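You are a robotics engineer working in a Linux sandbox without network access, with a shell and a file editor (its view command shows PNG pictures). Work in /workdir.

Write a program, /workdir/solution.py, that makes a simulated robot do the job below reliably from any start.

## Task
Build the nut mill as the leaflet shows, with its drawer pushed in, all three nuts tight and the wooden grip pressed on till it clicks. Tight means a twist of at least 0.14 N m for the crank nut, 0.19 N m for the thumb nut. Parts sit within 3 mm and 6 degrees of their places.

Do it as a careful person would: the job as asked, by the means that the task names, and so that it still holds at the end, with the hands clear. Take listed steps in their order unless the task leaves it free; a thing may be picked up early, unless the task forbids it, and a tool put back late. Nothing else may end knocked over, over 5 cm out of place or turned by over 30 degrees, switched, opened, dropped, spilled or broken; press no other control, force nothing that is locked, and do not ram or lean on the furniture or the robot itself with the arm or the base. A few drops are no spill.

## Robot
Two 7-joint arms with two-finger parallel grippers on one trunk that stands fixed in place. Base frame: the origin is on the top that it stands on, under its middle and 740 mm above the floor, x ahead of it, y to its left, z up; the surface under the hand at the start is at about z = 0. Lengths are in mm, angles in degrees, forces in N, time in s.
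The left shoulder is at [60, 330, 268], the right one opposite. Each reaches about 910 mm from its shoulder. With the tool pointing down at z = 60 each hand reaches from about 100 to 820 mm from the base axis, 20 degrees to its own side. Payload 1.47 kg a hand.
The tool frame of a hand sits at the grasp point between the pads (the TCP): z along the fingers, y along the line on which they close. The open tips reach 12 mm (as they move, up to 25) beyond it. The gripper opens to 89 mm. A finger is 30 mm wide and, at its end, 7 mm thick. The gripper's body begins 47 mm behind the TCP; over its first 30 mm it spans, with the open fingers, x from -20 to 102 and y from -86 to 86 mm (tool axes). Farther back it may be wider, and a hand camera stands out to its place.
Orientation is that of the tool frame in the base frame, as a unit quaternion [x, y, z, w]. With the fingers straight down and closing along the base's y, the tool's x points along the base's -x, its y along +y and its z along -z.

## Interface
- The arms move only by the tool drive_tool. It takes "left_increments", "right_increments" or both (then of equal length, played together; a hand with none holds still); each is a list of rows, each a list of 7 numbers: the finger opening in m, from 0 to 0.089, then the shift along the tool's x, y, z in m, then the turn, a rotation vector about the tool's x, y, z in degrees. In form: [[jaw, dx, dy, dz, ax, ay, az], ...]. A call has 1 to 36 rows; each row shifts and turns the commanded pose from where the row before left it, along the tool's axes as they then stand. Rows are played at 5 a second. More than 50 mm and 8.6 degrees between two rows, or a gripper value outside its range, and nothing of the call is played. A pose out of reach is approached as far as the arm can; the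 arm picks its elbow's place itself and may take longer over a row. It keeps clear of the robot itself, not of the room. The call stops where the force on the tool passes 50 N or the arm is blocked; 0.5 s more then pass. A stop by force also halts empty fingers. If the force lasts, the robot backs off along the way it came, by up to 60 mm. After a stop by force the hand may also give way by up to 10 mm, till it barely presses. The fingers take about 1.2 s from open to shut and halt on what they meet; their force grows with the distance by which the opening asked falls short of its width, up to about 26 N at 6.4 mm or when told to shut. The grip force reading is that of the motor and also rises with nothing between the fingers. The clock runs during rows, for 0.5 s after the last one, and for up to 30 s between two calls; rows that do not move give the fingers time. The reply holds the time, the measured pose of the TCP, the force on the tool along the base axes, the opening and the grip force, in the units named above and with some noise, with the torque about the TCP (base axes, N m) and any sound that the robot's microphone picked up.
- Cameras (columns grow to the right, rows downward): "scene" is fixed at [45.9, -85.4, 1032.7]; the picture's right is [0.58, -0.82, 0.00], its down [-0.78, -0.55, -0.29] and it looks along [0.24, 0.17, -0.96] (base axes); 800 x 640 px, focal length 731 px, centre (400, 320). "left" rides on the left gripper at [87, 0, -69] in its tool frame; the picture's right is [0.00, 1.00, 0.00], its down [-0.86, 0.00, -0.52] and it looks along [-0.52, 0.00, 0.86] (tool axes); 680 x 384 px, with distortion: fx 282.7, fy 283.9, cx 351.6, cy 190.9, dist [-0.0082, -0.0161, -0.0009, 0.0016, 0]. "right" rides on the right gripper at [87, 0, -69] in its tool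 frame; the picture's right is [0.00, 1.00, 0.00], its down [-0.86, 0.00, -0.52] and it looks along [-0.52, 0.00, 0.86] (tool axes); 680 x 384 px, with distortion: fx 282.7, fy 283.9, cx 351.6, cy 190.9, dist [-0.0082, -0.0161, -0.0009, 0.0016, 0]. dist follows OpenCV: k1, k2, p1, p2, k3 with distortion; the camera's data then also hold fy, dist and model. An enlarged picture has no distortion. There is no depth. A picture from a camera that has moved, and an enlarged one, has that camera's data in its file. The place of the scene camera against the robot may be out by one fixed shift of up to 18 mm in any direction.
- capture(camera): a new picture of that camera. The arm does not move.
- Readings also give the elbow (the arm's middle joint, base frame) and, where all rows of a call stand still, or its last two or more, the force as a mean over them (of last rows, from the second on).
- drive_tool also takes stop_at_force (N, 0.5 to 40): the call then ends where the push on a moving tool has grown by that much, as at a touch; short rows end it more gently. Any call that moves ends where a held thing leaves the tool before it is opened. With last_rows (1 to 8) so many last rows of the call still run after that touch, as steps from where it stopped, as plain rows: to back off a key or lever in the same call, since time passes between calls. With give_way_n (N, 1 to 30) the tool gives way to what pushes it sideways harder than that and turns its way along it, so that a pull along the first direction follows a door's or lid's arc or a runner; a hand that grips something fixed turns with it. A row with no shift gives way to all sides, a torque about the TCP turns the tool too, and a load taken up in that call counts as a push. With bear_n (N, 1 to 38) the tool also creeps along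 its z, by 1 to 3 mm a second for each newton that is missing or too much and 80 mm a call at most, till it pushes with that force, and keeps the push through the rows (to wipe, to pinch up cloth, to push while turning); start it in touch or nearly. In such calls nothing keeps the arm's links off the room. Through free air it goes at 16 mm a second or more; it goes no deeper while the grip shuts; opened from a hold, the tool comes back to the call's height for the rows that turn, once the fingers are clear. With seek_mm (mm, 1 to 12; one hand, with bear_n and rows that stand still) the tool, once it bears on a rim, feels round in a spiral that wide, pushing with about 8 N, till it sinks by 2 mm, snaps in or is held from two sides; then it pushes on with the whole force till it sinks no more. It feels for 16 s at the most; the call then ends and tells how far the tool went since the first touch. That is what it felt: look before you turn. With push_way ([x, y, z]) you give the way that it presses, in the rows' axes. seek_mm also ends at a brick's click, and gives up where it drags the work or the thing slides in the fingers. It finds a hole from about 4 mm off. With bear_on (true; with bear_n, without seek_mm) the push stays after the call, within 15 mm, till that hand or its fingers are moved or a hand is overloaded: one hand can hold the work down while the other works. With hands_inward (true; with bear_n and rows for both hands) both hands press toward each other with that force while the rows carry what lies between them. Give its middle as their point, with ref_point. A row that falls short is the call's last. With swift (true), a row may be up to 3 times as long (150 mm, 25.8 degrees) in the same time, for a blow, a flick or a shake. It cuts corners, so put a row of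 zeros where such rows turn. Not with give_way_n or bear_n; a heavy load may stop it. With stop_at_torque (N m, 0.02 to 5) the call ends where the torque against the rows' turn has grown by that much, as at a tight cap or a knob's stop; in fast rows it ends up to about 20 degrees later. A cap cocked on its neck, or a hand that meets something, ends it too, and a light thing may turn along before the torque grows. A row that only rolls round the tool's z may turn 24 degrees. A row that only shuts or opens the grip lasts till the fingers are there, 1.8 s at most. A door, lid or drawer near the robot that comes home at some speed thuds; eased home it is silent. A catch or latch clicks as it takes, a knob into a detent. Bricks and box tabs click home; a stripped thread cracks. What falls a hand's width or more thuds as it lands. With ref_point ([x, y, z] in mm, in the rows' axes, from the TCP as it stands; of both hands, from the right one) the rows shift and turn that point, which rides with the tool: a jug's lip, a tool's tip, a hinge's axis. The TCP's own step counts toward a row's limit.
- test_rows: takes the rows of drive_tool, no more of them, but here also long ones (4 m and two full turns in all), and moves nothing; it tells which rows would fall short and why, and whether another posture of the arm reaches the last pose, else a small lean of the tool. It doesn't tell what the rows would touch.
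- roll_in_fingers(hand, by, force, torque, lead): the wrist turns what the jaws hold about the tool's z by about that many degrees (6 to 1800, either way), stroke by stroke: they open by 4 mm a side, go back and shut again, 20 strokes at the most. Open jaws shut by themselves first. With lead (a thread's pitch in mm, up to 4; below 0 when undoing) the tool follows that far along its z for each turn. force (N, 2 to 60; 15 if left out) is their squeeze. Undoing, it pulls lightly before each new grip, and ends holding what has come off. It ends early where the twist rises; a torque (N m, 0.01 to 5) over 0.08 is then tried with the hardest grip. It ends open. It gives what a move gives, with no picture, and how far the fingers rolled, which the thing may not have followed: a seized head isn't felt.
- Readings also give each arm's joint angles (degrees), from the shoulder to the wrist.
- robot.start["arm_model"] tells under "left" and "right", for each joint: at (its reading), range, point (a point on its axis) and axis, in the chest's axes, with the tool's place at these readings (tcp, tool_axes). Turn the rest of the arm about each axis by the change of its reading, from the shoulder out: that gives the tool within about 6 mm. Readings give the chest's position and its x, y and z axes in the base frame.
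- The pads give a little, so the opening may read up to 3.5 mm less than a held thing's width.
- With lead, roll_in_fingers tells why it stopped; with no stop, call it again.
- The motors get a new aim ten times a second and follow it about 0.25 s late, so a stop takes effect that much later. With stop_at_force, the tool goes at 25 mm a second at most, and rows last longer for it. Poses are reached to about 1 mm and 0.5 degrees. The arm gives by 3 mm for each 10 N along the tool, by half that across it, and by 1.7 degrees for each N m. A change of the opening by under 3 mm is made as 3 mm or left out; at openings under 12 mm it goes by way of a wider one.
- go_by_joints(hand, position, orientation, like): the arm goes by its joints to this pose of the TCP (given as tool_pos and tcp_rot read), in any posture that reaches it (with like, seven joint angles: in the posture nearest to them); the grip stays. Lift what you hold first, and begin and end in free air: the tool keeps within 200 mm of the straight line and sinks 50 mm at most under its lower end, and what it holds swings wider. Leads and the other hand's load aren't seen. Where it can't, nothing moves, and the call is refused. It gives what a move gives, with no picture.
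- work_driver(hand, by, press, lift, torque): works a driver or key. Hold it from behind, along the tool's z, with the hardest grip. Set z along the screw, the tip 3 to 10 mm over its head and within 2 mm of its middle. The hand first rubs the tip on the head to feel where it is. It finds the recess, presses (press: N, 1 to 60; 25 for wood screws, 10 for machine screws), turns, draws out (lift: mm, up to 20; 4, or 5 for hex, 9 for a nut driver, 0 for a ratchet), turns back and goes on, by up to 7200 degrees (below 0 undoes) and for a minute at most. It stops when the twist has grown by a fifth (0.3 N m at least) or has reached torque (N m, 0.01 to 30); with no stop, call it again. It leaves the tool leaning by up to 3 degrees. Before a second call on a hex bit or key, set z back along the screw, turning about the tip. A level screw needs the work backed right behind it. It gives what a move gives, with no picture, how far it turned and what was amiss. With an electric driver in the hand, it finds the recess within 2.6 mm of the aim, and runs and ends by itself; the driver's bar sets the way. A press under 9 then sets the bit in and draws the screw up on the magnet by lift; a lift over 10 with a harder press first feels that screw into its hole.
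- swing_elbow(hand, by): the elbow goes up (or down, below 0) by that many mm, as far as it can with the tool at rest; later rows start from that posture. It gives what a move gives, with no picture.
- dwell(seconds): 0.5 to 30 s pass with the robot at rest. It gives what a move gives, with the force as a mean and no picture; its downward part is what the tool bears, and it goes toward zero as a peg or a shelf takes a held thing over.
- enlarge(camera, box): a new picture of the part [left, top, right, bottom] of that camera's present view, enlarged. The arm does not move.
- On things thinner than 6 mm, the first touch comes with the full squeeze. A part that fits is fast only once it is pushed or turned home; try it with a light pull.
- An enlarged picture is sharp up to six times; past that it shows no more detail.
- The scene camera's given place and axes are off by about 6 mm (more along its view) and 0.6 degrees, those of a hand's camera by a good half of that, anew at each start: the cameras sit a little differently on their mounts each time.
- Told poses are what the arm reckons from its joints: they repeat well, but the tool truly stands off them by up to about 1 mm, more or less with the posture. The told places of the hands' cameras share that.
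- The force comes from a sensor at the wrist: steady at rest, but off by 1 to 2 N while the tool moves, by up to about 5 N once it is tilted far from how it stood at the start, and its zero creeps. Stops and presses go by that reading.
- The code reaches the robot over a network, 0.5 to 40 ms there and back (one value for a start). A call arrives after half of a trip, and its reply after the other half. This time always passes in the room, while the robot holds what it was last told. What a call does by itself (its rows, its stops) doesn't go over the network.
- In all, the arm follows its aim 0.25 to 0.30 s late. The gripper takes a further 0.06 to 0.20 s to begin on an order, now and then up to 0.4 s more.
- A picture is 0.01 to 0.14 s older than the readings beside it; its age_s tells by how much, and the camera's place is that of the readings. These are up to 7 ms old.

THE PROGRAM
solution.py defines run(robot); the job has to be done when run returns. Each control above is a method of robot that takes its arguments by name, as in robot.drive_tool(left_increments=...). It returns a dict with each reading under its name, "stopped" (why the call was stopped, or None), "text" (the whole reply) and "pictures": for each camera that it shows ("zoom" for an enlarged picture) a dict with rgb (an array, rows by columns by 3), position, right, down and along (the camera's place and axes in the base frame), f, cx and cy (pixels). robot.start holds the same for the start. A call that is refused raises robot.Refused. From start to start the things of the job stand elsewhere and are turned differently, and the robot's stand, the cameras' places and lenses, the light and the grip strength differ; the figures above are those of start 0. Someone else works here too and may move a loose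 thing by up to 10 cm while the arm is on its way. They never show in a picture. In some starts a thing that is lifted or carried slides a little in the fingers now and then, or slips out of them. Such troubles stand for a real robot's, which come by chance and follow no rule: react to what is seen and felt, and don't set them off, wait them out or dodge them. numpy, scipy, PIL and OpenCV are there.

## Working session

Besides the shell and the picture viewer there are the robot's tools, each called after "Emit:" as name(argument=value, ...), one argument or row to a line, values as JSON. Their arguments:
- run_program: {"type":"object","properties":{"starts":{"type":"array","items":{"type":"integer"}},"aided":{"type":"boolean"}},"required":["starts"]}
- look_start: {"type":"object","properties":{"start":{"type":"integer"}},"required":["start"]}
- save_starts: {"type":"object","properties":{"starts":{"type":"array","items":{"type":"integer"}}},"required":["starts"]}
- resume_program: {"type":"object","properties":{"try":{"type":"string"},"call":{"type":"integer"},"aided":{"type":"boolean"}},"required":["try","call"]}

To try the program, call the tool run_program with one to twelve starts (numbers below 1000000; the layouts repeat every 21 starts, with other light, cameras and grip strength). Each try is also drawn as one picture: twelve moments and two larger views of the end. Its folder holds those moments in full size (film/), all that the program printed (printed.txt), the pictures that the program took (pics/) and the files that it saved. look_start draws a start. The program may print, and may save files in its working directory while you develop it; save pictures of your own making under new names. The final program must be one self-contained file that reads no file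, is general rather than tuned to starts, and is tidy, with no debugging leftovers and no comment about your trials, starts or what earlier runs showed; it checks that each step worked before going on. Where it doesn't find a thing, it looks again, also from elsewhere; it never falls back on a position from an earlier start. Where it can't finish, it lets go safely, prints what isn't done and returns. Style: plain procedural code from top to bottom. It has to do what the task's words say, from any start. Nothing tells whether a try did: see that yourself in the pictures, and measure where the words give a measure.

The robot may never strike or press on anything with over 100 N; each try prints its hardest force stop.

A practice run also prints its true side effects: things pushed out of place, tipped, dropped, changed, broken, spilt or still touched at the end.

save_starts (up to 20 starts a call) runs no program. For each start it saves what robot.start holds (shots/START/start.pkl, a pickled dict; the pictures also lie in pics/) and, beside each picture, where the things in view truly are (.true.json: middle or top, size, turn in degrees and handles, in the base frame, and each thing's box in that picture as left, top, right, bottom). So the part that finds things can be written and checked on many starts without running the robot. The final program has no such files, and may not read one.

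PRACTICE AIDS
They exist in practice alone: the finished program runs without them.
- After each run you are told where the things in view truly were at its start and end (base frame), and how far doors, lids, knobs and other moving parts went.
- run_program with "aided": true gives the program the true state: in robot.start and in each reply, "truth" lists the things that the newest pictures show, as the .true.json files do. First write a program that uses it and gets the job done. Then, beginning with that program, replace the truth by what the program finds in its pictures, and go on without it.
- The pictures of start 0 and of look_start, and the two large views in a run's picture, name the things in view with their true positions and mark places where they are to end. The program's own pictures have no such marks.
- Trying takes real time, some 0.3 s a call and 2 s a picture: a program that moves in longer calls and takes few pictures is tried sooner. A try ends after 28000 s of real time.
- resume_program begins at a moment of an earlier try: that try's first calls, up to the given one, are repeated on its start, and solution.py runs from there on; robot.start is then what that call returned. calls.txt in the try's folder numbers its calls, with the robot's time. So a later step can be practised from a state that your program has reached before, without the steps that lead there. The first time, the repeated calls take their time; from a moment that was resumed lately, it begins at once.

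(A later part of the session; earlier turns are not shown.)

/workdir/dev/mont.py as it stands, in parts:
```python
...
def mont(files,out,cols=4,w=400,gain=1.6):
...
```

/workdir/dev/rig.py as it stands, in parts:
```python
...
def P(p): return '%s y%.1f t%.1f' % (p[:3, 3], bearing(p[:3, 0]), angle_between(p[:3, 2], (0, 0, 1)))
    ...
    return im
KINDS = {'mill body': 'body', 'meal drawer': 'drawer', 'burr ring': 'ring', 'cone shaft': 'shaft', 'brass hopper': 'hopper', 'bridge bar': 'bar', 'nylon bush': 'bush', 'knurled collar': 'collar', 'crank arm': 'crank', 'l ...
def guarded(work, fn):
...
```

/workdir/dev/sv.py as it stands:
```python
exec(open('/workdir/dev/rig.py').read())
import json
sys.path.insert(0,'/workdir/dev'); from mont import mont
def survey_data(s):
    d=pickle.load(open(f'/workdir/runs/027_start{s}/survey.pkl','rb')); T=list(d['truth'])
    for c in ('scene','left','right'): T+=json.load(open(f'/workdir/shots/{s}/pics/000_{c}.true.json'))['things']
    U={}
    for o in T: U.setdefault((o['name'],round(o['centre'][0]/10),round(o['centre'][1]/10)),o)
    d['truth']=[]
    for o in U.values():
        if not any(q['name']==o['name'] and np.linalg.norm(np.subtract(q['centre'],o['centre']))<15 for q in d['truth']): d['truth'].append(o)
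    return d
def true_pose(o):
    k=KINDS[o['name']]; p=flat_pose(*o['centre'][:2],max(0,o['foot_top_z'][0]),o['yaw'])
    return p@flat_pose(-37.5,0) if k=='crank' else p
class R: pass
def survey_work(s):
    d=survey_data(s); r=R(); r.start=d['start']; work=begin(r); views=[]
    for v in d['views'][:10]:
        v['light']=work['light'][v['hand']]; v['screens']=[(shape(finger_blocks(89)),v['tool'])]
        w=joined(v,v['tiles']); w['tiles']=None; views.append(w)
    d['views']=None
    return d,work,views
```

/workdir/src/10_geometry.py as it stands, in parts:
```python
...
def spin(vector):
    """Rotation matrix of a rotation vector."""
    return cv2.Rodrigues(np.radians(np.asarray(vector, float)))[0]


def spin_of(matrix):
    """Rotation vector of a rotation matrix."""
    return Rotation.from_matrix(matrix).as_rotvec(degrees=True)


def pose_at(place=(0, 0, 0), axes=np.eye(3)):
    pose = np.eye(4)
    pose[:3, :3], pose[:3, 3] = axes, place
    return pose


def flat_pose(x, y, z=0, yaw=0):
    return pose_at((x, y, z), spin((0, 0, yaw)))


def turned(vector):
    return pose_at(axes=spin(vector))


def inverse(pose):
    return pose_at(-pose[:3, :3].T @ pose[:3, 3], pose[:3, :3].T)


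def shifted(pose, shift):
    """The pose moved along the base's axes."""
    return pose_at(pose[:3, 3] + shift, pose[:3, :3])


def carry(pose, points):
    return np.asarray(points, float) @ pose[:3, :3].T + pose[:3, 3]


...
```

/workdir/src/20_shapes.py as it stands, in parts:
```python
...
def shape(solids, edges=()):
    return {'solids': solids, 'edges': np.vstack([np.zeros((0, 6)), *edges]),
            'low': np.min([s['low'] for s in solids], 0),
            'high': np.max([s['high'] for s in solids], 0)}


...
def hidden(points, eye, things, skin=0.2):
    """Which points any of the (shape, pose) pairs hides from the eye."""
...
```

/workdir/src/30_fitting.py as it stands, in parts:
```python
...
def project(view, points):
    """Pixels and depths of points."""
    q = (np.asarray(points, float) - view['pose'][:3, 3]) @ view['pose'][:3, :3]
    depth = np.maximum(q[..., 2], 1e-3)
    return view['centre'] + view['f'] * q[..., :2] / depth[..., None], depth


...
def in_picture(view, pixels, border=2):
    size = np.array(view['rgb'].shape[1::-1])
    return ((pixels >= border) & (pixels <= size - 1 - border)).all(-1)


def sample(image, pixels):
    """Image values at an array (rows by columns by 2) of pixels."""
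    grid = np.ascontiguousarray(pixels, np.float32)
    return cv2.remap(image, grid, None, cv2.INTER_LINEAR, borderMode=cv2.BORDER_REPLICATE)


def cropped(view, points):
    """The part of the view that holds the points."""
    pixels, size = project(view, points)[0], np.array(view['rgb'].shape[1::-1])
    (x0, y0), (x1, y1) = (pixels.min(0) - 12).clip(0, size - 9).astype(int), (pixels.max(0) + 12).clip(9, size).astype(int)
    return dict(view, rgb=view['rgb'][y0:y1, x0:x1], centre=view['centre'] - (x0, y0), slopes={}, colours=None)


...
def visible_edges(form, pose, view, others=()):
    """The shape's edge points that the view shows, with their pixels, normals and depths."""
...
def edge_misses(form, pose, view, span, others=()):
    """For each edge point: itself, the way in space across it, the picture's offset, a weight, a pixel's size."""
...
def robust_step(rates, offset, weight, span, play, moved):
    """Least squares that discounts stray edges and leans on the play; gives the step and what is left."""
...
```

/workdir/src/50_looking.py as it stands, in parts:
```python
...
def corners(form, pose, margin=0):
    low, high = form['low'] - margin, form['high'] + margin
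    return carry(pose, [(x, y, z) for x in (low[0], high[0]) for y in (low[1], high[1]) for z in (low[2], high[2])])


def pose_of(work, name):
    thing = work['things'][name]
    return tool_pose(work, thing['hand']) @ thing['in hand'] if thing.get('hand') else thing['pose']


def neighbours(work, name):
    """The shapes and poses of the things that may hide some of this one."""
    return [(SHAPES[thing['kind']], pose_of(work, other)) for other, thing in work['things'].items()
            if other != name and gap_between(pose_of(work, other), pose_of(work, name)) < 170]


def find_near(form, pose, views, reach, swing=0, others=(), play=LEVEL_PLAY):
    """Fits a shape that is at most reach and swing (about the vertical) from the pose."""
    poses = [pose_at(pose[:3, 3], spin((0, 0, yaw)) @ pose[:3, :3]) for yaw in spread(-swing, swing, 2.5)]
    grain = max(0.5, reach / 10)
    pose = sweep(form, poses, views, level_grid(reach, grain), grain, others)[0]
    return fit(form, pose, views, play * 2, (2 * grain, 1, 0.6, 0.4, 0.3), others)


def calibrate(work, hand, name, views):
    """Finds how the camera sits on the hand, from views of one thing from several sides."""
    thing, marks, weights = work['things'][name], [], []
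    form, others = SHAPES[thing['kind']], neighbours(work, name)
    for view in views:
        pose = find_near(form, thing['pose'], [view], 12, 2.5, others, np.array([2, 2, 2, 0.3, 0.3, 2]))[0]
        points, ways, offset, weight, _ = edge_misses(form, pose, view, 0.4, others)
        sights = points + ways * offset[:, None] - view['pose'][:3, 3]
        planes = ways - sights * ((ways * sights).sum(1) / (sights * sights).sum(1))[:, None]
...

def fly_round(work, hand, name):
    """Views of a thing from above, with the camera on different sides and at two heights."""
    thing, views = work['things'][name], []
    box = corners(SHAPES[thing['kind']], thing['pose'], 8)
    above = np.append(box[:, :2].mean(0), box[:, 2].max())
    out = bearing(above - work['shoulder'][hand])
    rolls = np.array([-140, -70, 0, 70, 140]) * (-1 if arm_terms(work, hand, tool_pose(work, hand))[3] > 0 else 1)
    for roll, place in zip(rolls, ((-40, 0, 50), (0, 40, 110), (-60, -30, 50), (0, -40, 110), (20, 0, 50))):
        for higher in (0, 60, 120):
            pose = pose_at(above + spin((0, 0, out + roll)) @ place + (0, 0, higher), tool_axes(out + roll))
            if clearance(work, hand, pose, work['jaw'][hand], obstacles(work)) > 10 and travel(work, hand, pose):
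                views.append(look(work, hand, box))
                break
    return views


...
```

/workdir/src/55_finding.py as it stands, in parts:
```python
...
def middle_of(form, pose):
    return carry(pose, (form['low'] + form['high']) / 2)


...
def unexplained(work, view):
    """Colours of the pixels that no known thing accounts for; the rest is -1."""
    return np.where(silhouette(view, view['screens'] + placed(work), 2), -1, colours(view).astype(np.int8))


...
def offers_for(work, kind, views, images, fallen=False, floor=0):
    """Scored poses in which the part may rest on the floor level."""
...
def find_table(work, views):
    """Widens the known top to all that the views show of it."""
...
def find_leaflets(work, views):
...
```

View /workdir/dev/m.png

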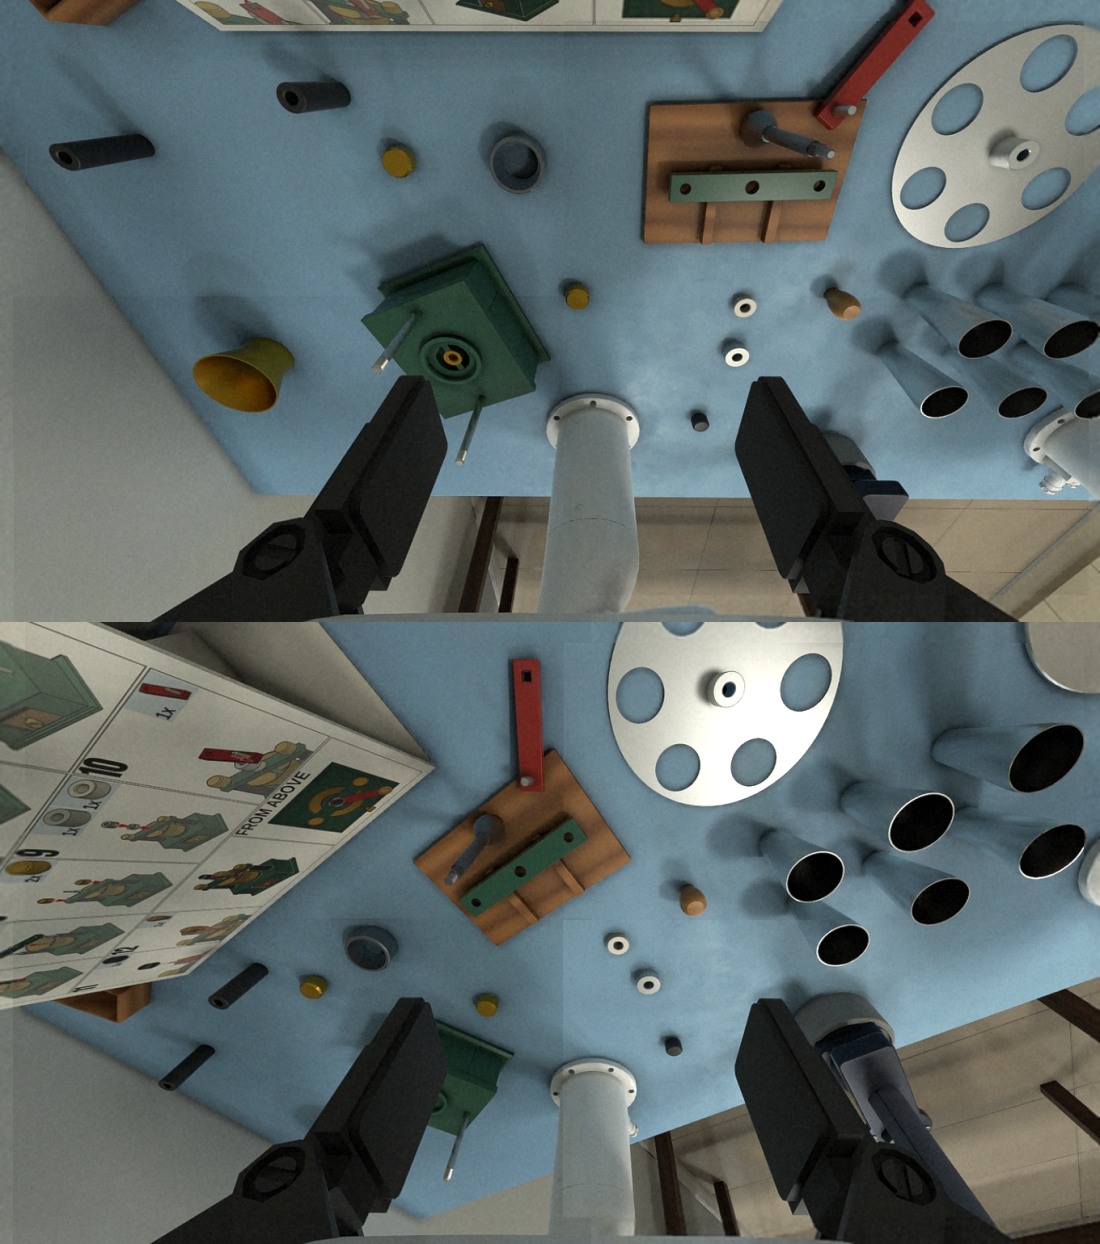

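```bash
cd /workdir; python - <<'E'
s=open('src/50_looking.py').read()
a=s.index('def calibrate('); b=s.index('def fly_round')
new='''def calibrate(work, hand, names, views):
    """Finds how the camera sits on the hand, from views of some things from several sides."""
    views, marks, weights = [view for view in views if view['hand'] == hand], [], []
    for number, name in enumerate(names):
        form, rough, others = form_of(work, name), pose_of(work, name), neighbours(work, name)
        for view in views:
            view = cropped(view, corners(form, rough, 15))
            if len(visible_edges(form, rough, view, others)[0]) > len(form['edges']) / 5:
                pose, match = find_near(form, rough, [view], 12, 2.5, others, np.array([2, 2, 2, 0.3, 0.3, 2]))
                points, ways, offset, weight, pixel = edge_misses(form, pose, view, 0.4, others)
                sights = points + ways * offset[:, None] - view['pose'][:3, 3]
                planes = ways - sights * ((ways * sights).sum(1) / (sights * sights).sum(1))[:, None]
                marks.append((number, view['stand'], carry(inverse(pose), points), planes @ view['pose'][:3, :3]))
                weights.append(weight * (match > 0.2) / np.hypot(0.7, pixel) ** 2)
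    if len(marks) < 3:
        return False

    def guess(x):
        poses = [pose_of(work, name) for name in names]
        return (work['lens'][hand] @ pose_at(x[:3], spin(x[3:6])),
                [shifted(pose, (dx, dy, 0)) @ turned((0, 0, yaw)) for pose, (dx, dy, yaw) in zip(poses, x[6:].reshape(-1, 3))])

    def misses(x):
        lens, poses = guess(x)
        return np.concatenate([(carry(inverse(stand @ lens) @ poses[number], points) * planes).sum(1)
                               for number, stand, points, planes in marks])

    play = np.array([3, 3, 3, 0.15, 0.15, 0.15] + [20, 20, 10] * len(names))
    x = np.zeros(len(play))
    for span in (12, 4, 1.5, 0.8):
        rates = np.array([misses(x) - misses(x + 0.01 * way) for way in np.eye(len(x))]).T / 0.01
        x += robust_step(rates, misses(x), np.concatenate(weights), span, play, x)[0]
    work['lens'][hand], poses = guess(x)
    for name, pose in zip(names, poses):
        work['things'][name]['pose'] = pose
    for view in views:
        view['pose'] = view['stand'] @ work['lens'][hand]
    return True


'''
s=s[:a]+new+s[b:]
s=s.replace('''def pose_of(work, name):''','''def form_of(work, name):
    return SHAPES[work['things'][name]['kind']]


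def pose_of(work, name):''')
open('src/50_looking.py','w').write(s)
E
cat > dev/t2.py <<'E'
exec(open('/workdir/dev/sv.py').read())
log=print
for s in map(int,sys.argv[1:]):
    t0=time.time(); d,work,views=survey_work(s)
    find_table(work,views); print('== start',s,work['table'].ravel())
    for h in HANDS: work['things'][h+' base']=dict(kind='arm base',pose=flat_pose(*work['shoulder'][h][:2]),doubt=0)
    def err(k,p):
        c=middle_of(SHAPES[k],p); o=min(d['truth'],key=lambda o:np.linalg.norm((c-o['centre'])[:2])+(0 if KINDS.get(o['name'])==k else 10)); e=np.linalg.norm((c-o['centre'])[:2])
        return '%s%.1f'%('' if KINDS.get(o['name'])==k else o['name'][-6:]+'!',e) if e<15 else 'X%d,%d'%tuple(c[:2])
    for group in (['body','board'],['hopper','drawer','crank','grip','thumb nut','ring','spacer','crank nut','bush','collar']):
        images=[unexplained(work,v) for v in views]
        for k in group:
            t=time.time(); of=sorted(offers_for(work,k,views,images),key=lambda o:-o[0])
            print('  %-9s %.1fs'%(k,time.time()-t),' '.join('%.2f(%s)'%(m,err(k,p)) for m,p in of[:4]),P(of[0][1]) if k in('crank','body','board') else '')
            if k in('body','board'): work['things'][k]=dict(kind=k,pose=of[0][1],doubt=2)
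        if group[0]=='body':
            for h in ('right','left'):
                t=time.time(); l0=work['lens'][h]; ok=calibrate(work,h,group,views); dl=inverse(l0)@work['lens'][h]
                print('  cal',h,ok,dl[:3,3],spin_of(dl[:3,:3]),[err(k,work['things'][k]['pose']) for k in group],[P(work['things'][k]['pose']) for k in group],'%.1fs'%(time.time()-t))
            find_leaflets(work,views)
E
OMP_NUM_THREADS=1 python dev/t2.py 0 7 9
```

```text
== start 0 [  -55 -1000   750   515]
  body      3.3s 0.17(1.8) 0.04(X328,84) [384.5   39.74  -0.  ] y2.7 t0.0
  board     1.2s 0.19(2.4) 0.04(drawer!5.3) [ 467.83 -146.77    0.  ] y-92.6 t0.0
  cal right True [-2.36 -0.36  2.27] [ 0.02 -0.05  0.04] ['0.2', '0.3'] ['[384.09  38.22  -0.  ] y3.9 t0.0', '[ 467.32 -149.11    0.  ] y-92.6 t0.0'] 1.0s
  cal left True [-0.4  -2.68 -5.5 ] [ 0.02 -0.07 -0.08] ['0.2', '0.4'] ['[384.13  38.14  -0.  ] y3.8 t0.0', '[ 467.32 -148.72    0.  ] y-92.9 t0.0'] 1.3s
leaflet [647.09  60.89   0.  ] y0.0 t0.0 0.2742989065023121 104.0
leaflet [ 647.45 -663.56    0.  ] y-0.1 t0.0 0.28451325593481186 30.0
  hopper    1.2s 0.35(0.3) 0.10(X339,-833) 0.03(X299,-776) 0.03(X349,283) 
  drawer    5.2s 0.52(0.7) 0.31(X431,-959) 0.28(X461,258) 0.26(X472,204) 
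  crank     3.9s 0.70(0.6) 0.66(0.7) [ 169.07 -187.01    0.27] y95.5 t0.2
  grip      3.0s 0.58(0.6) 0.21(X-59,106) 0.16(X481,256) 0.16(X468,261) 
  thumb nut 0.7s 0.34(0.2) 0.31(0.3) 0.25(X350,-907) 0.22(X339,-820) 
  ring      0.9s 0.40(0.3) 0.32(X192,-575) 0.22(X287,-575) 0.19(X191,-479) 
  spacer    0.9s 0.47(0.9) 0.42(0.5) 0.10(hopper!14.6) 0.08(X452,-798) 
  crank nut 0.7s 0.48(0.3) 0.22(spacer!1.2) 0.18(spacer!2.1) 0.17(X450,-825) 
  bush      0.6s 0.10(X-47,140) 0.08(X-46,212) 0.08(X540,-349) 0.07(X-46,231) 
  collar    0.3s 0.56(0.3) 0.08(X405,-427) 0.07(X462,-307) 0.07(X533,-342) 
== start 7 [-100 -755  695  865]
  body      2.2s 0.44(1.7) 0.05(X283,494) [228.67 471.01   0.  ] y21.9 t0.0
  board     1.2s 0.27(ge bar!1.3) 0.16(X376,-612) [393.09 191.37  -0.  ] y-88.6 t0.0
  cal right True [ 0.92  1.12 -3.78] [-0.04 -0.07  0.08] ['2.7', 'ge bar!2.8'] ['[228.96 469.48   0.  ] y22.1 t0.0', '[394.02 190.    -0.  ] y-88.3 t0.0'] 0.3s
  cal left True [-0.73 -0.42 -1.28] [ 0.03 -0.03 -0.12] ['1.2', 'ge bar!2.4'] ['[228.83 472.18   0.  ] y22.2 t0.0', '[394.38 192.25  -0.  ] y-88.4 t0.0'] 1.1s
leaflet [595.47 410.98   0.  ] y-0.0 t0.0 0.2348758817655172 83.0
leaflet [ 596.29 -320.85   -0.  ] y0.1 t0.0 0.32067292717510026 79.0
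  hopper    0.3s 0.40(1.2) 0.05(X150,797) 0.03(X225,686) 0.03(X321,-625) 
  drawer    4.4s 0.28(0.8) 0.23(X548,702) 0.18(X377,-688) 0.17(X405,-558) 
  crank     4.1s 0.45(1.0) 0.30(8.5) 0.22(X507,93) [511.17  89.98   0.1 ] y145.3 t5.7
  grip      2.1s 0.37(0.4) 0.32(X-110,486) 0.27(X281,-477) 0.22(X419,-533) 
  thumb nut 0.3s 0.37(0.7) 0.35(1.1) 0.17(X280,-640) 0.14(X221,-641) 
  ring      1.0s 0.42(1.2) 0.10(X-6,3) 0.08(X407,-474) 0.06(X472,560) 
  spacer    0.7s 0.50(0.7) 0.45(0.7) 0.45(0.7) 0.11(r ring!13.6) 
  crank nut 0.6s 0.35(0.9) 0.24(spacer!0.8) 0.23(spacer!0.7) 0.13(X396,-471) 
  bush      0.5s 0.42(0.2) 0.09(X-98,-208) 0.08(X481,20) 0.06(X492,-64) 
  collar    0.4s 0.11(X-92,-263) 0.06(X483,-84) 0.06(X409,44) 0.06(X482,20) 
== start 9 [  -55 -1000   750   625]
  body      2.6s 0.24(1.2) 0.04(X455,66) [446.17 172.73   0.  ] y96.1 t0.0
  board     1.1s 0.16(2.6) 0.05(drawer!15.0) [406.84 -33.5    0.  ] y-84.1 t0.0
  cal right True [ 0.61 -0.27  0.9 ] [ 0.02  0.12 -0.03] ['1.2', '1.0'] ['[445.84 173.87   0.  ] y96.2 t0.0', '[406.85 -35.4    0.  ] y-84.0 t0.0'] 0.7s
  cal left True [ 1.44 -3.3  -1.21] [ 0.07  0.03 -0.12] ['0.4', '1.1'] ['[444.59 172.99   0.  ] y96.1 t0.0', '[405.56 -35.03   0.  ] y-84.0 t0.0'] 1.1s
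leaflet [644.53 125.27   0.  ] y1.8 t0.0 0.3404433789027057 93.0
leaflet [ 646.65 -574.6     0.  ] y-0.0 t0.0 0.3986255745374779 52.0
  hopper    0.9s 0.35(0.3) 0.30(0.3) 0.22(X338,-812) 0.07(X335,-740) 
  drawer    2.7s 0.39(X283,359) 0.25(X435,-904) 0.22(X277,342) 0.19(X454,-810) 
  crank     2.7s 0.48(0.6) 0.30(X221,59) 0.15(mb nut!8.6) [173.14  33.19  21.  ] y28.4 t13.8
  grip      1.7s 0.48(1.5) 0.21(X467,-780) 0.17(drawer!11.9) 0.16(X311,388) 
  thumb nut 0.3s 0.37(0.3) 0.18(X267,-805) 0.16(X331,-728) 0.14(X328,-715) 
  ring      0.7s 0.40(1.2) 0.13(X456,-730) 0.10(X-6,3) 0.10(X192,-357) 
  spacer    0.9s 0.55(0.3) 0.44(0.3) 0.16(X713,348) 0.13(X450,-718) 
  crank nut 0.5s 0.41(0.8) 0.19(spacer!1.6) 0.17(spacer!1.8) 0.15(X450,-719) 
  bush      0.4s 0.48(0.7) 0.08(X-47,173) 0.06(X-47,247) 0.06(X405,-237) 
  collar    0.4s 0.20(n bush!5.6) 0.11(X468,-222) 0.08(X398,-318) 0.07(X532,-236) 
```

```bash
cd /workdir; cat > /tmp/a.py <<'E'
exec(open('/workdir/dev/sv.py').read())
for s in (0,1,2,4,5,6,7,8,9):
    d=survey_data(s); b=[o for o in d['truth'] if o['name']=='mill body'][0]
    print(s,b['centre'][:2],b['yaw'],'max dist',max(np.linalg.norm(np.subtract(o['centre'],b['centre'])[:2]) for o in d['truth'] if o['name'] in KINDS).round(),len([o for o in d['truth'] if o['name'] in KINDS]),[(o['name'],o['centre'][:2]) for o in d['truth'] if o['name'] not in KINDS or o['name']=='meal drawer'][:3])
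d,work,views=survey_work(0)
ims=[]
for v in views:
    c=cropped(v,corners(SHAPES['bush'],flat_pose(268,-291),25))
    if min(c['rgb'].shape[:2])>20: ims.append(cv2.resize(c['rgb'][:,:,::-1],(200,200)))
mont(ims,'/workdir/dev/m.png',6,160,1.3)
E
python /tmp/a.py
```

```text
0 [384.0, 38.0] 4.0 max dist 407.0 16 [('meal drawer', [465.0, 241.0]), ('kulfi mould', [321.0, -374.0])]
1 [400.0, 69.0] -90.0 max dist 392.0 16 [('meal drawer', [139.0, 16.0]), ('kulfi mould', [321.0, -374.0])]
2 [390.0, 449.0] -78.0 max dist 396.0 15 [('meal drawer', [242.0, 536.0]), ('kulfi mould', [321.0, 26.0]), ('kulfi mould', [321.0, -130.0])]
4 [454.0, 489.0] 97.0 max dist 451.0 15 [('meal drawer', [245.0, 627.0]), ('kulfi mould', [321.0, 26.0]), ('kulfi mould', [321.0, -130.0])]
5 [444.0, 494.0] 101.0 max dist 353.0 15 [('meal drawer', [311.0, 735.0]), ('kulfi mould', [321.0, 26.0]), ('kulfi mould', [321.0, -130.0])]
6 [402.0, 348.0] -92.0 max dist 402.0 15 [('meal drawer', [278.0, 593.0]), ('kulfi mould', [321.0, -74.0]), ('leaflet', [647.0, -380.0])]
7 [230.0, 472.0] -158.0 max dist 441.0 15 [('meal drawer', [567.0, 710.0]), ('kulfi mould', [271.0, -24.0]), ('six-hole deck', [418.0, -35.0])]
8 [346.0, 57.0] -20.0 max dist 390.0 16 [('meal drawer', [169.0, 98.0]), ('kulfi mould', [321.0, -374.0])]
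9 [445.0, 173.0] -84.0 max dist 409.0 16 [('meal drawer', [289.0, 378.0]), ('kulfi mould', [321.0, -274.0]), ('kulfi mould', [321.0, -352.0])]
```

View /workdir/dev/m.png

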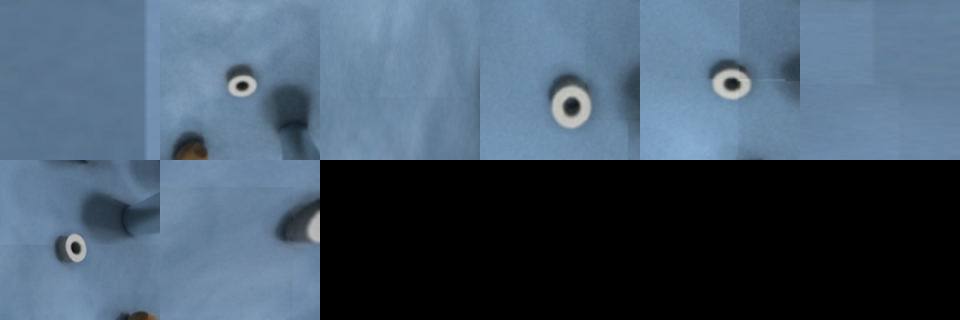

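```bash
cd /workdir; cat > /tmp/a.py <<'E'
exec(open('/workdir/dev/sv.py').read())
ims=[]
for s in (0,1,2,4,5,6,7,8,9):
    d,work,views=survey_work(s); b=true_pose([o for o in d['truth'] if o['name']=='mill body'][0])
    for side in (-1,1):
        g=np.stack(np.meshgrid(np.linspace(-80,80,160),[side*54.],np.linspace(66,0,66),indexing='ij'),-1)[:,0].transpose(1,0,2)
        def sc(v):
            e=carry(inverse(b),v['pose'][:3,3]); p=project(v,carry(b,g))[0]
            return (side*e[1]-54)/np.linalg.norm(e)*in_picture(v,p).mean()*(1-hidden(carry(b,g[::8,::8].reshape(-1,3)),v['pose'][:3,3],v['screens']).mean())
        for v in sorted(views,key=lambda v:-sc(v))[:2]:
            im=sample(v['rgb'],project(v,carry(b,g))[0])[:,:,::-1].copy(); cv2.putText(im,'%d %d %.2f'%(s,side,sc(v)),(2,10),0,.35,(0,255,255)); ims.append(im)
mont(ims,'/workdir/dev/m.png',4,240,2.5)
E
python /tmp/a.py
```

```text
(no output)
```

View /workdir/dev/m.png

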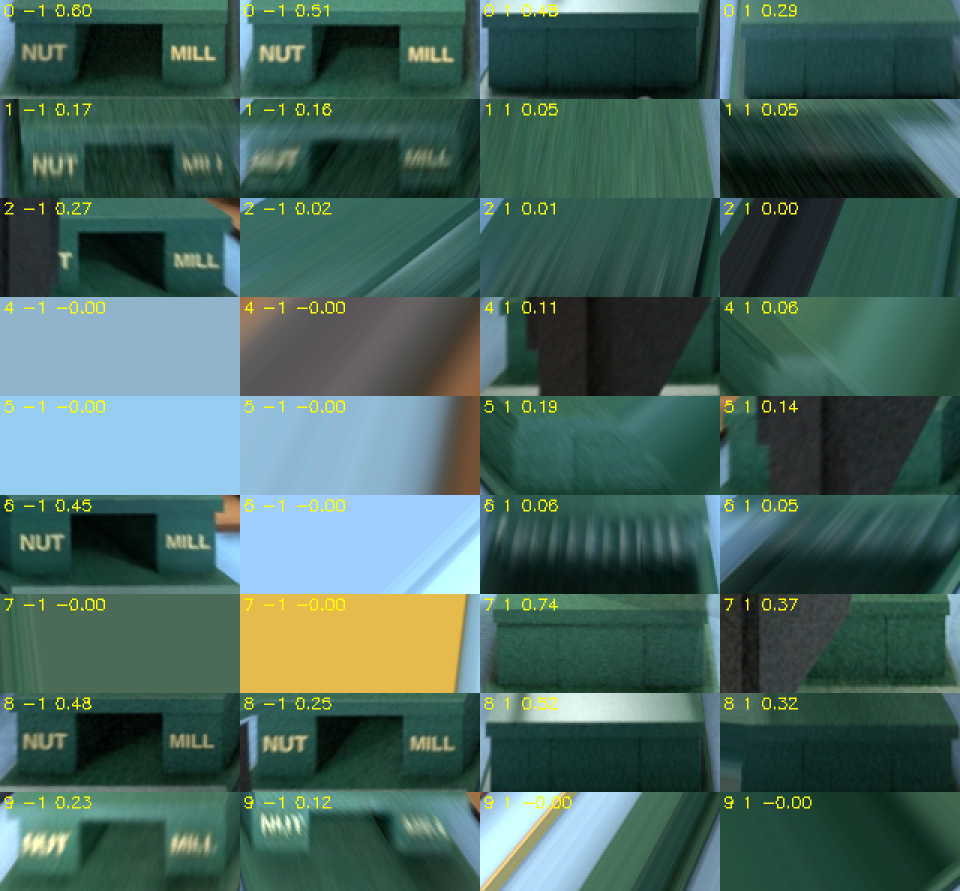

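```bash
cd /workdir
for r in 016 018 019 020 021 023 025 026; do echo "#### $r"; tail -n +3 runs/${r}_start10/solution.py | cut -c1-330; done
```

```text
#### 016
    work=restore(robot,'014_start10','cleared'); L='left'; T=work['things']; B=T['body']['pose']
    assert take(work,L,'drawer',(0,15,30,-15),suits=lambda hold:np.isfinite(awkwardness(work,L,B@flat_pose(0,-70,11.5)@hold,62,obstacles(work,['drawer']),40)))
    seat=hover_over(work,L,'drawer',[B@flat_pose(0,-120,13)],60)
    measure_held(work,L,'drawer'); H=inverse(T['drawer']['in hand']); rel=lambda:P(inverse(B)@pose_of(work,'drawer'))
    go_straight(work,L,B@flat_pose(0,-120,13)@H); settle(work,L,B@flat_pose(0,-111,13)@H); show(work,L,rel())
    descend(work,L,B@flat_pose(0,-111,5)@H,3); show(work,L,'floor '+rel())
    settle(work,L,B@flat_pose(0,-111,12.5)@H); show(work,L,rel())
    log(descend(work,L,B@flat_pose(0,-62,12.5)@H,6)); show(work,L,rel()); look(work,L)
    for d in ((0,0,6),(0,0,-6),(5,0,0),(-5,0,0)):
        descend(work,L,B@flat_pose(0,-62,12.5)@pose_at(d)@H,3); show(work,L,'touch '+rel()); settle(work,L,B@flat_pose(0,-62,12)@H,.5)
    descend(work,L,B@flat_pose(0,-62,7)@H,2); show(work,L,rel())
    let_go(work,L,'drawer'); rise(work,L,50); look(work,L)
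    work['jaw'][L]=4
    a=B@holding_pose((0,-140,21),4,90,0)
    assert travel(work,L,shifted(a,45*UP)); assert descend(work,L,a,3)<3
    log(descend(work,L,B@holding_pose((0,-80,21),4,90,0),6)); show(work,L); log(P(inverse(B)@tool_pose(work,L))); look(work,L)
    go_straight(work,L,tool_pose(work,L)@pose_at((-15,0,0))); rise(work,L,60)
    T['drawer']['pose']=B@flat_pose(0,-20.5,9.5); measure(work,L,'body',3); measure(work,L,'drawer'); log(P(inverse(T['body']['pose'])@T['drawer']['pose']))
    checkpoint(work,'drawer')
    take(work,L,'ring')
    short,seat=put(work,L,'ring','body',flat_pose(0,0,63.9),6)
    release(work,L,'ring',seat,70)
    checkpoint(work,'ring')
    take(work,L,'shaft')
    short,seat=put(work,L,'shaft','body',flat_pose(0,0,55),33)
    checkpoint(work,'shaft held')
    assert short<3
    release(work,L,'shaft',pose_of(work,'shaft'),80)
    checkpoint(work,'shaft')
    assert take(work,L,'hopper',(35,))
    checkpoint(work,'hopper held')
    short,seat=put(work,L,'hopper','body',flat_pose(0,0,70),112)
    checkpoint(work,'hopper down')
#### 018
    work=restore(robot,'016_start10','hopper down'); L='left'; T=work['things']
    release(work,L,'hopper',T['body']['pose']@flat_pose(0,0,70),100)
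    for n,x in (('spacer 1',-58),('spacer 2',58)):
        assert take(work,L,n)
        short,seat=put(work,L,n,'body',flat_pose(x,0,64),82); assert short<4
        release(work,L,n,seat,60)
    checkpoint(work,'spacers')
    assert take(work,L,'bar')
    short,seat=put(work,L,'bar','body',flat_pose(0,0,124),57,sym=(0,180))
    checkpoint(work,'bar down'); assert short<4
    release(work,L,'bar',seat,70)
    assert take(work,L,'thumb nut 1')
    checkpoint(work,'nut held')
    short,seat=put(work,L,'thumb nut 1','body',flat_pose(58,0,134),13,force=4)
    checkpoint(work,'nut on')
    r=call(work,'roll_in_fingers',hand=L,by=360,lead=1.25); show(work,L,'rolled'); look(work,L,corners(SHAPES['thumb nut'],pose_of(work,'thumb nut 1'),15))
    log({k:v for k,v in r.items() if not k.startswith(('left_','right_','chest','text'))})
    checkpoint(work,'nut rolled')
#### 019
    work=restore(robot,'018_start10','bar down'); L='left'; T=work['things']
    release(work,L,'bar',T['body']['pose']@flat_pose(0,0,124),70)
    stage(work,L,'thumb nut 1',(330,300)); stage(work,L,'thumb nut 2',(330,400))
    assert take(work,L,'thumb nut 1')
    checkpoint(work,'nut held')
    short,seat=put(work,L,'thumb nut 1','body',flat_pose(58,0,134),13,force=4)
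    checkpoint(work,'nut on')
    r=call(work,'roll_in_fingers',hand=L,by=360,lead=1.25); show(work,L,'rolled'); look(work,L,corners(SHAPES['thumb nut'],pose_of(work,'thumb nut 1'),15))
    log({k:v for k,v in r.items() if not k.startswith(('left_','right_','chest','text'))})
    checkpoint(work,'nut rolled')
#### 020
    work=restore(robot,'019_start10','nut rolled'); L='left'; T=work['things']; n='thumb nut 1'
    T[n].update(hand=None,pose=flat_pose(460.7,188.4,141))
    def z():
        v=look(work,L,corners(SHAPES['thumb nut'],T[n]['pose'],10))
        p,s=sweep(SHAPES['thumb nut'],[T[n]['pose']],[v],np.outer(np.arange(-6,3,.3),UP),.5)
        p,m=fit(SHAPES['thumb nut'],p,[v],np.array([.1,.1,2,0,0,0])); T[n]['pose'][2,3]=p[2,3]; log('nut',P(p),m)
    z()
    for i in range(6):
        t=time.time(); r=call(work,'roll_in_fingers',hand=L,by=360,lead=2,torque=0.3); show(work,L,'rolled %.0f'%(time.time()-t)); z()
        if r['fingers rolled']<350: break
    log(r['text'])
    checkpoint(work,'nut tight')
#### 021
    work=restore(robot,'020_start10','nut tight'); L='left'; T=work['things']; work['jaw'][L]=39
    T['body']['pose']=flat_pose(452.6,246.2,0,-82.4)
    def go():
        rise(work,L,60)
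        for n,z in (('bush',77),('collar',87)):
            if not take(work,L,n): stage(work,L,n,(330,300)); assert take(work,L,n)
            short,seat=put(work,L,n,'shaft',flat_pose(0,0,z),124-z); assert short<3
            release(work,L,n,seat,70)
        checkpoint(work,'collar')
        assert take(work,L,'crank')
        checkpoint(work,'crank held')
        short,seat=put(work,L,'crank','shaft',flat_pose(0,0,103),21,sym=(0,90,180,270))
        checkpoint(work,'crank down'); assert short<3
        release(work,L,'crank',seat,70)
        assert take(work,L,'crank nut')
        short,seat=put(work,L,'crank nut','shaft',flat_pose(0,0,112),12,force=4)
        checkpoint(work,'crank nut on')
        r=call(work,'roll_in_fingers',hand=L,by=360,lead=1.0); show(work,L,'rolled'); look(work,L)
        checkpoint(work,'crank nut rolled')
    guarded(work,go)
#### 023
    work=restore(robot,'021_start10','crank nut rolled'); L='left'; R='right'; T=work['things']; work['jaw'][L]=34
    T['crank nut'].update(hand=None,pose=flat_pose(452.4,245.7,176))
    def go():
        v=look(work,L); form=SHAPES['crank']
        p=flat_pose(452.4,245.7,160.4,-68.5)@turned((0,6,0))
        p,m=find_near(form,p,[v],1,10,play=np.array([.3,.3,.5,1,1,2]))
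        log('crank',P(p),m); T['crank']['pose']=p
        pin=carry(p,(76,0,0)); pin[2]=193
        best=None
        for off in (-45,-30,-15,0):
            h=bearing(-p[:3,0])+off; ax=tool_axes(h,80); g=pose_at(pin-13*ax[:,2]*[1,1,0],ax)
            pre=g@pose_at((0,0,-40))
            work['jaw'][R]=26
            log(off,arm_terms(work,R,g),clearance(work,R,g,26,obstacles(work)))
            route=find_route(work,R,pre,[g])
            if route: break
        follow(work,R,route); show(work,R,'pre'); look(work,R)
        log(descend(work,R,g,4)); show(work,R,'fork'); look(work,R); call(work,'capture',camera='scene')
        checkpoint(work,'fork')
        for i in range(5):
            r=call(work,'roll_in_fingers',hand=L,by=720,lead=1.0,torque=0.23); show(work,L,'rolled'); show(work,R,'helper'); look(work,L); look(work,R)
            if 'twist' in r['text']: break
        checkpoint(work,'crank nut tight')
    guarded(work,go)
#### 025
    work=restore(robot,'023_start10','crank nut tight'); L='left'; R='right'; T=work['things']; work['jaw'][L]=34
    T['crank nut'].update(hand=None,pose=flat_pose(454,245,170)); T['crank']['pose']=flat_pose(454,245,159.5,-75)
    def go():
        go_straight(work,R,tool_pose(work,R)@pose_at((0,0,-60)))
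        log(travel(work,R,pose_at((350,-250,280),tool_axes(0))))
        rise(work,L,50)
        form=SHAPES['grip']
        lie=lambda x,y,yaw: flat_pose(x,y,11.3,yaw)@turned((0,82,0))@pose_at((0,0,-20))
        T['grip']['pose']=lie(224,115,100)
        assert travel(work,L,pose_at((224,115,100),tool_axes(-80)))
        v=look(work,L,corners(form,T['grip']['pose'],10))
        res=[find_near(form,sweep(form,[lie(224,115,y) for y in range(0,360,10)],[v],level_grid(6,1.5),1.5)[0],[v],3,5)]
        log([(P(p),m) for p,m in res]); p=max(res,key=lambda r:r[1])[0]; T['grip']['pose']=p
        yaw=bearing(p[:3,2]); spot=carry(p,(0,0,25)); spot[2]=3
        cloud=obstacles(work,['grip'])
        goals=[holding_pose(spot,26,yaw,q) for q in (-30,-15,0)]+[holding_pose(spot,26,yaw+180,q) for q in (30,45)]
        log([awkwardness(work,L,g,36,cloud,50) for g in goals])
        g=ranked(goals,lambda g:awkwardness(work,L,g,36,cloud,50))[0]; hold=inverse(p)@g
        work['jaw'][L]=36
        assert travel(work,L,shifted(g,45*UP))
        measure(work,L,'grip',3,5); g=T['grip']['pose']@hold
        settle(work,L,shifted(g,25*UP)); log(descend(work,L,g,3)); set_jaw(work,L,0); show(work,L,'gripped')
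        T['grip'].update({'hand':L,'in hand':inverse(hold)}); measure_held(work,L,'grip'); rise(work,L,35); measure_held(work,L,'grip')
        checkpoint(work,'grip held')
        seat=hover_over(work,L,'grip',all_round(T['crank']['pose']@flat_pose(76,0,9.5)),45); show(work,L,'over')
        measure_held(work,L,'grip')
        rel=inverse(T['crank']['pose'])@seat
        c=T['crank']['pose']; v=look(work,L,corners(SHAPES['crank'],c,8))
        c,m=find_near(SHAPES['crank'],c,[v],1.5,7.5,neighbours(work,'crank')); log('crank',P(c),m); T['crank']['pose']=c
        goal=c@rel@inverse(T['grip']['in hand'])
        settle(work,L,shifted(goal,27*UP)); look(work,L,corners(form,pose_of(work,'grip'),25))
        checkpoint(work,'grip over')
        log('short',descend(work,L,shifted(goal,-3*UP),5)-3); show(work,L,'touch'); look(work,L,corners(form,pose_of(work,'grip'),25))
        checkpoint(work,'grip on')
        for f in (10,15,20):
            log('short',descend(work,L,shifted(goal,-12*UP),f)-12); show(work,L,'press'); look(work,L,corners(form,pose_of(work,'grip'),25))
        checkpoint(work,'grip pressed')
    guarded(work,go)
#### 026
    work=restore(robot,'025_start10','grip over'); L='left'; R='right'; T=work['things']
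    def go():
        p=tool_pose(work,L)
        for d in list(range(18,36,1)):
            go_straight(work,L,shifted(p,-d*UP)); r=work['readings']; log(d,tool_pose(work,L)[:3,3],r['left_wrist_force'],r['left_wrist_torque'],r['left_opening'])
            if r['left_wrist_force'][2]>30: break
        log(r['text']); log(list(r.keys()))
        look(work,L,corners(SHAPES['grip'],pose_of(work,'grip'),25))
        checkpoint(work,'pressed')
    guarded(work,go)
```

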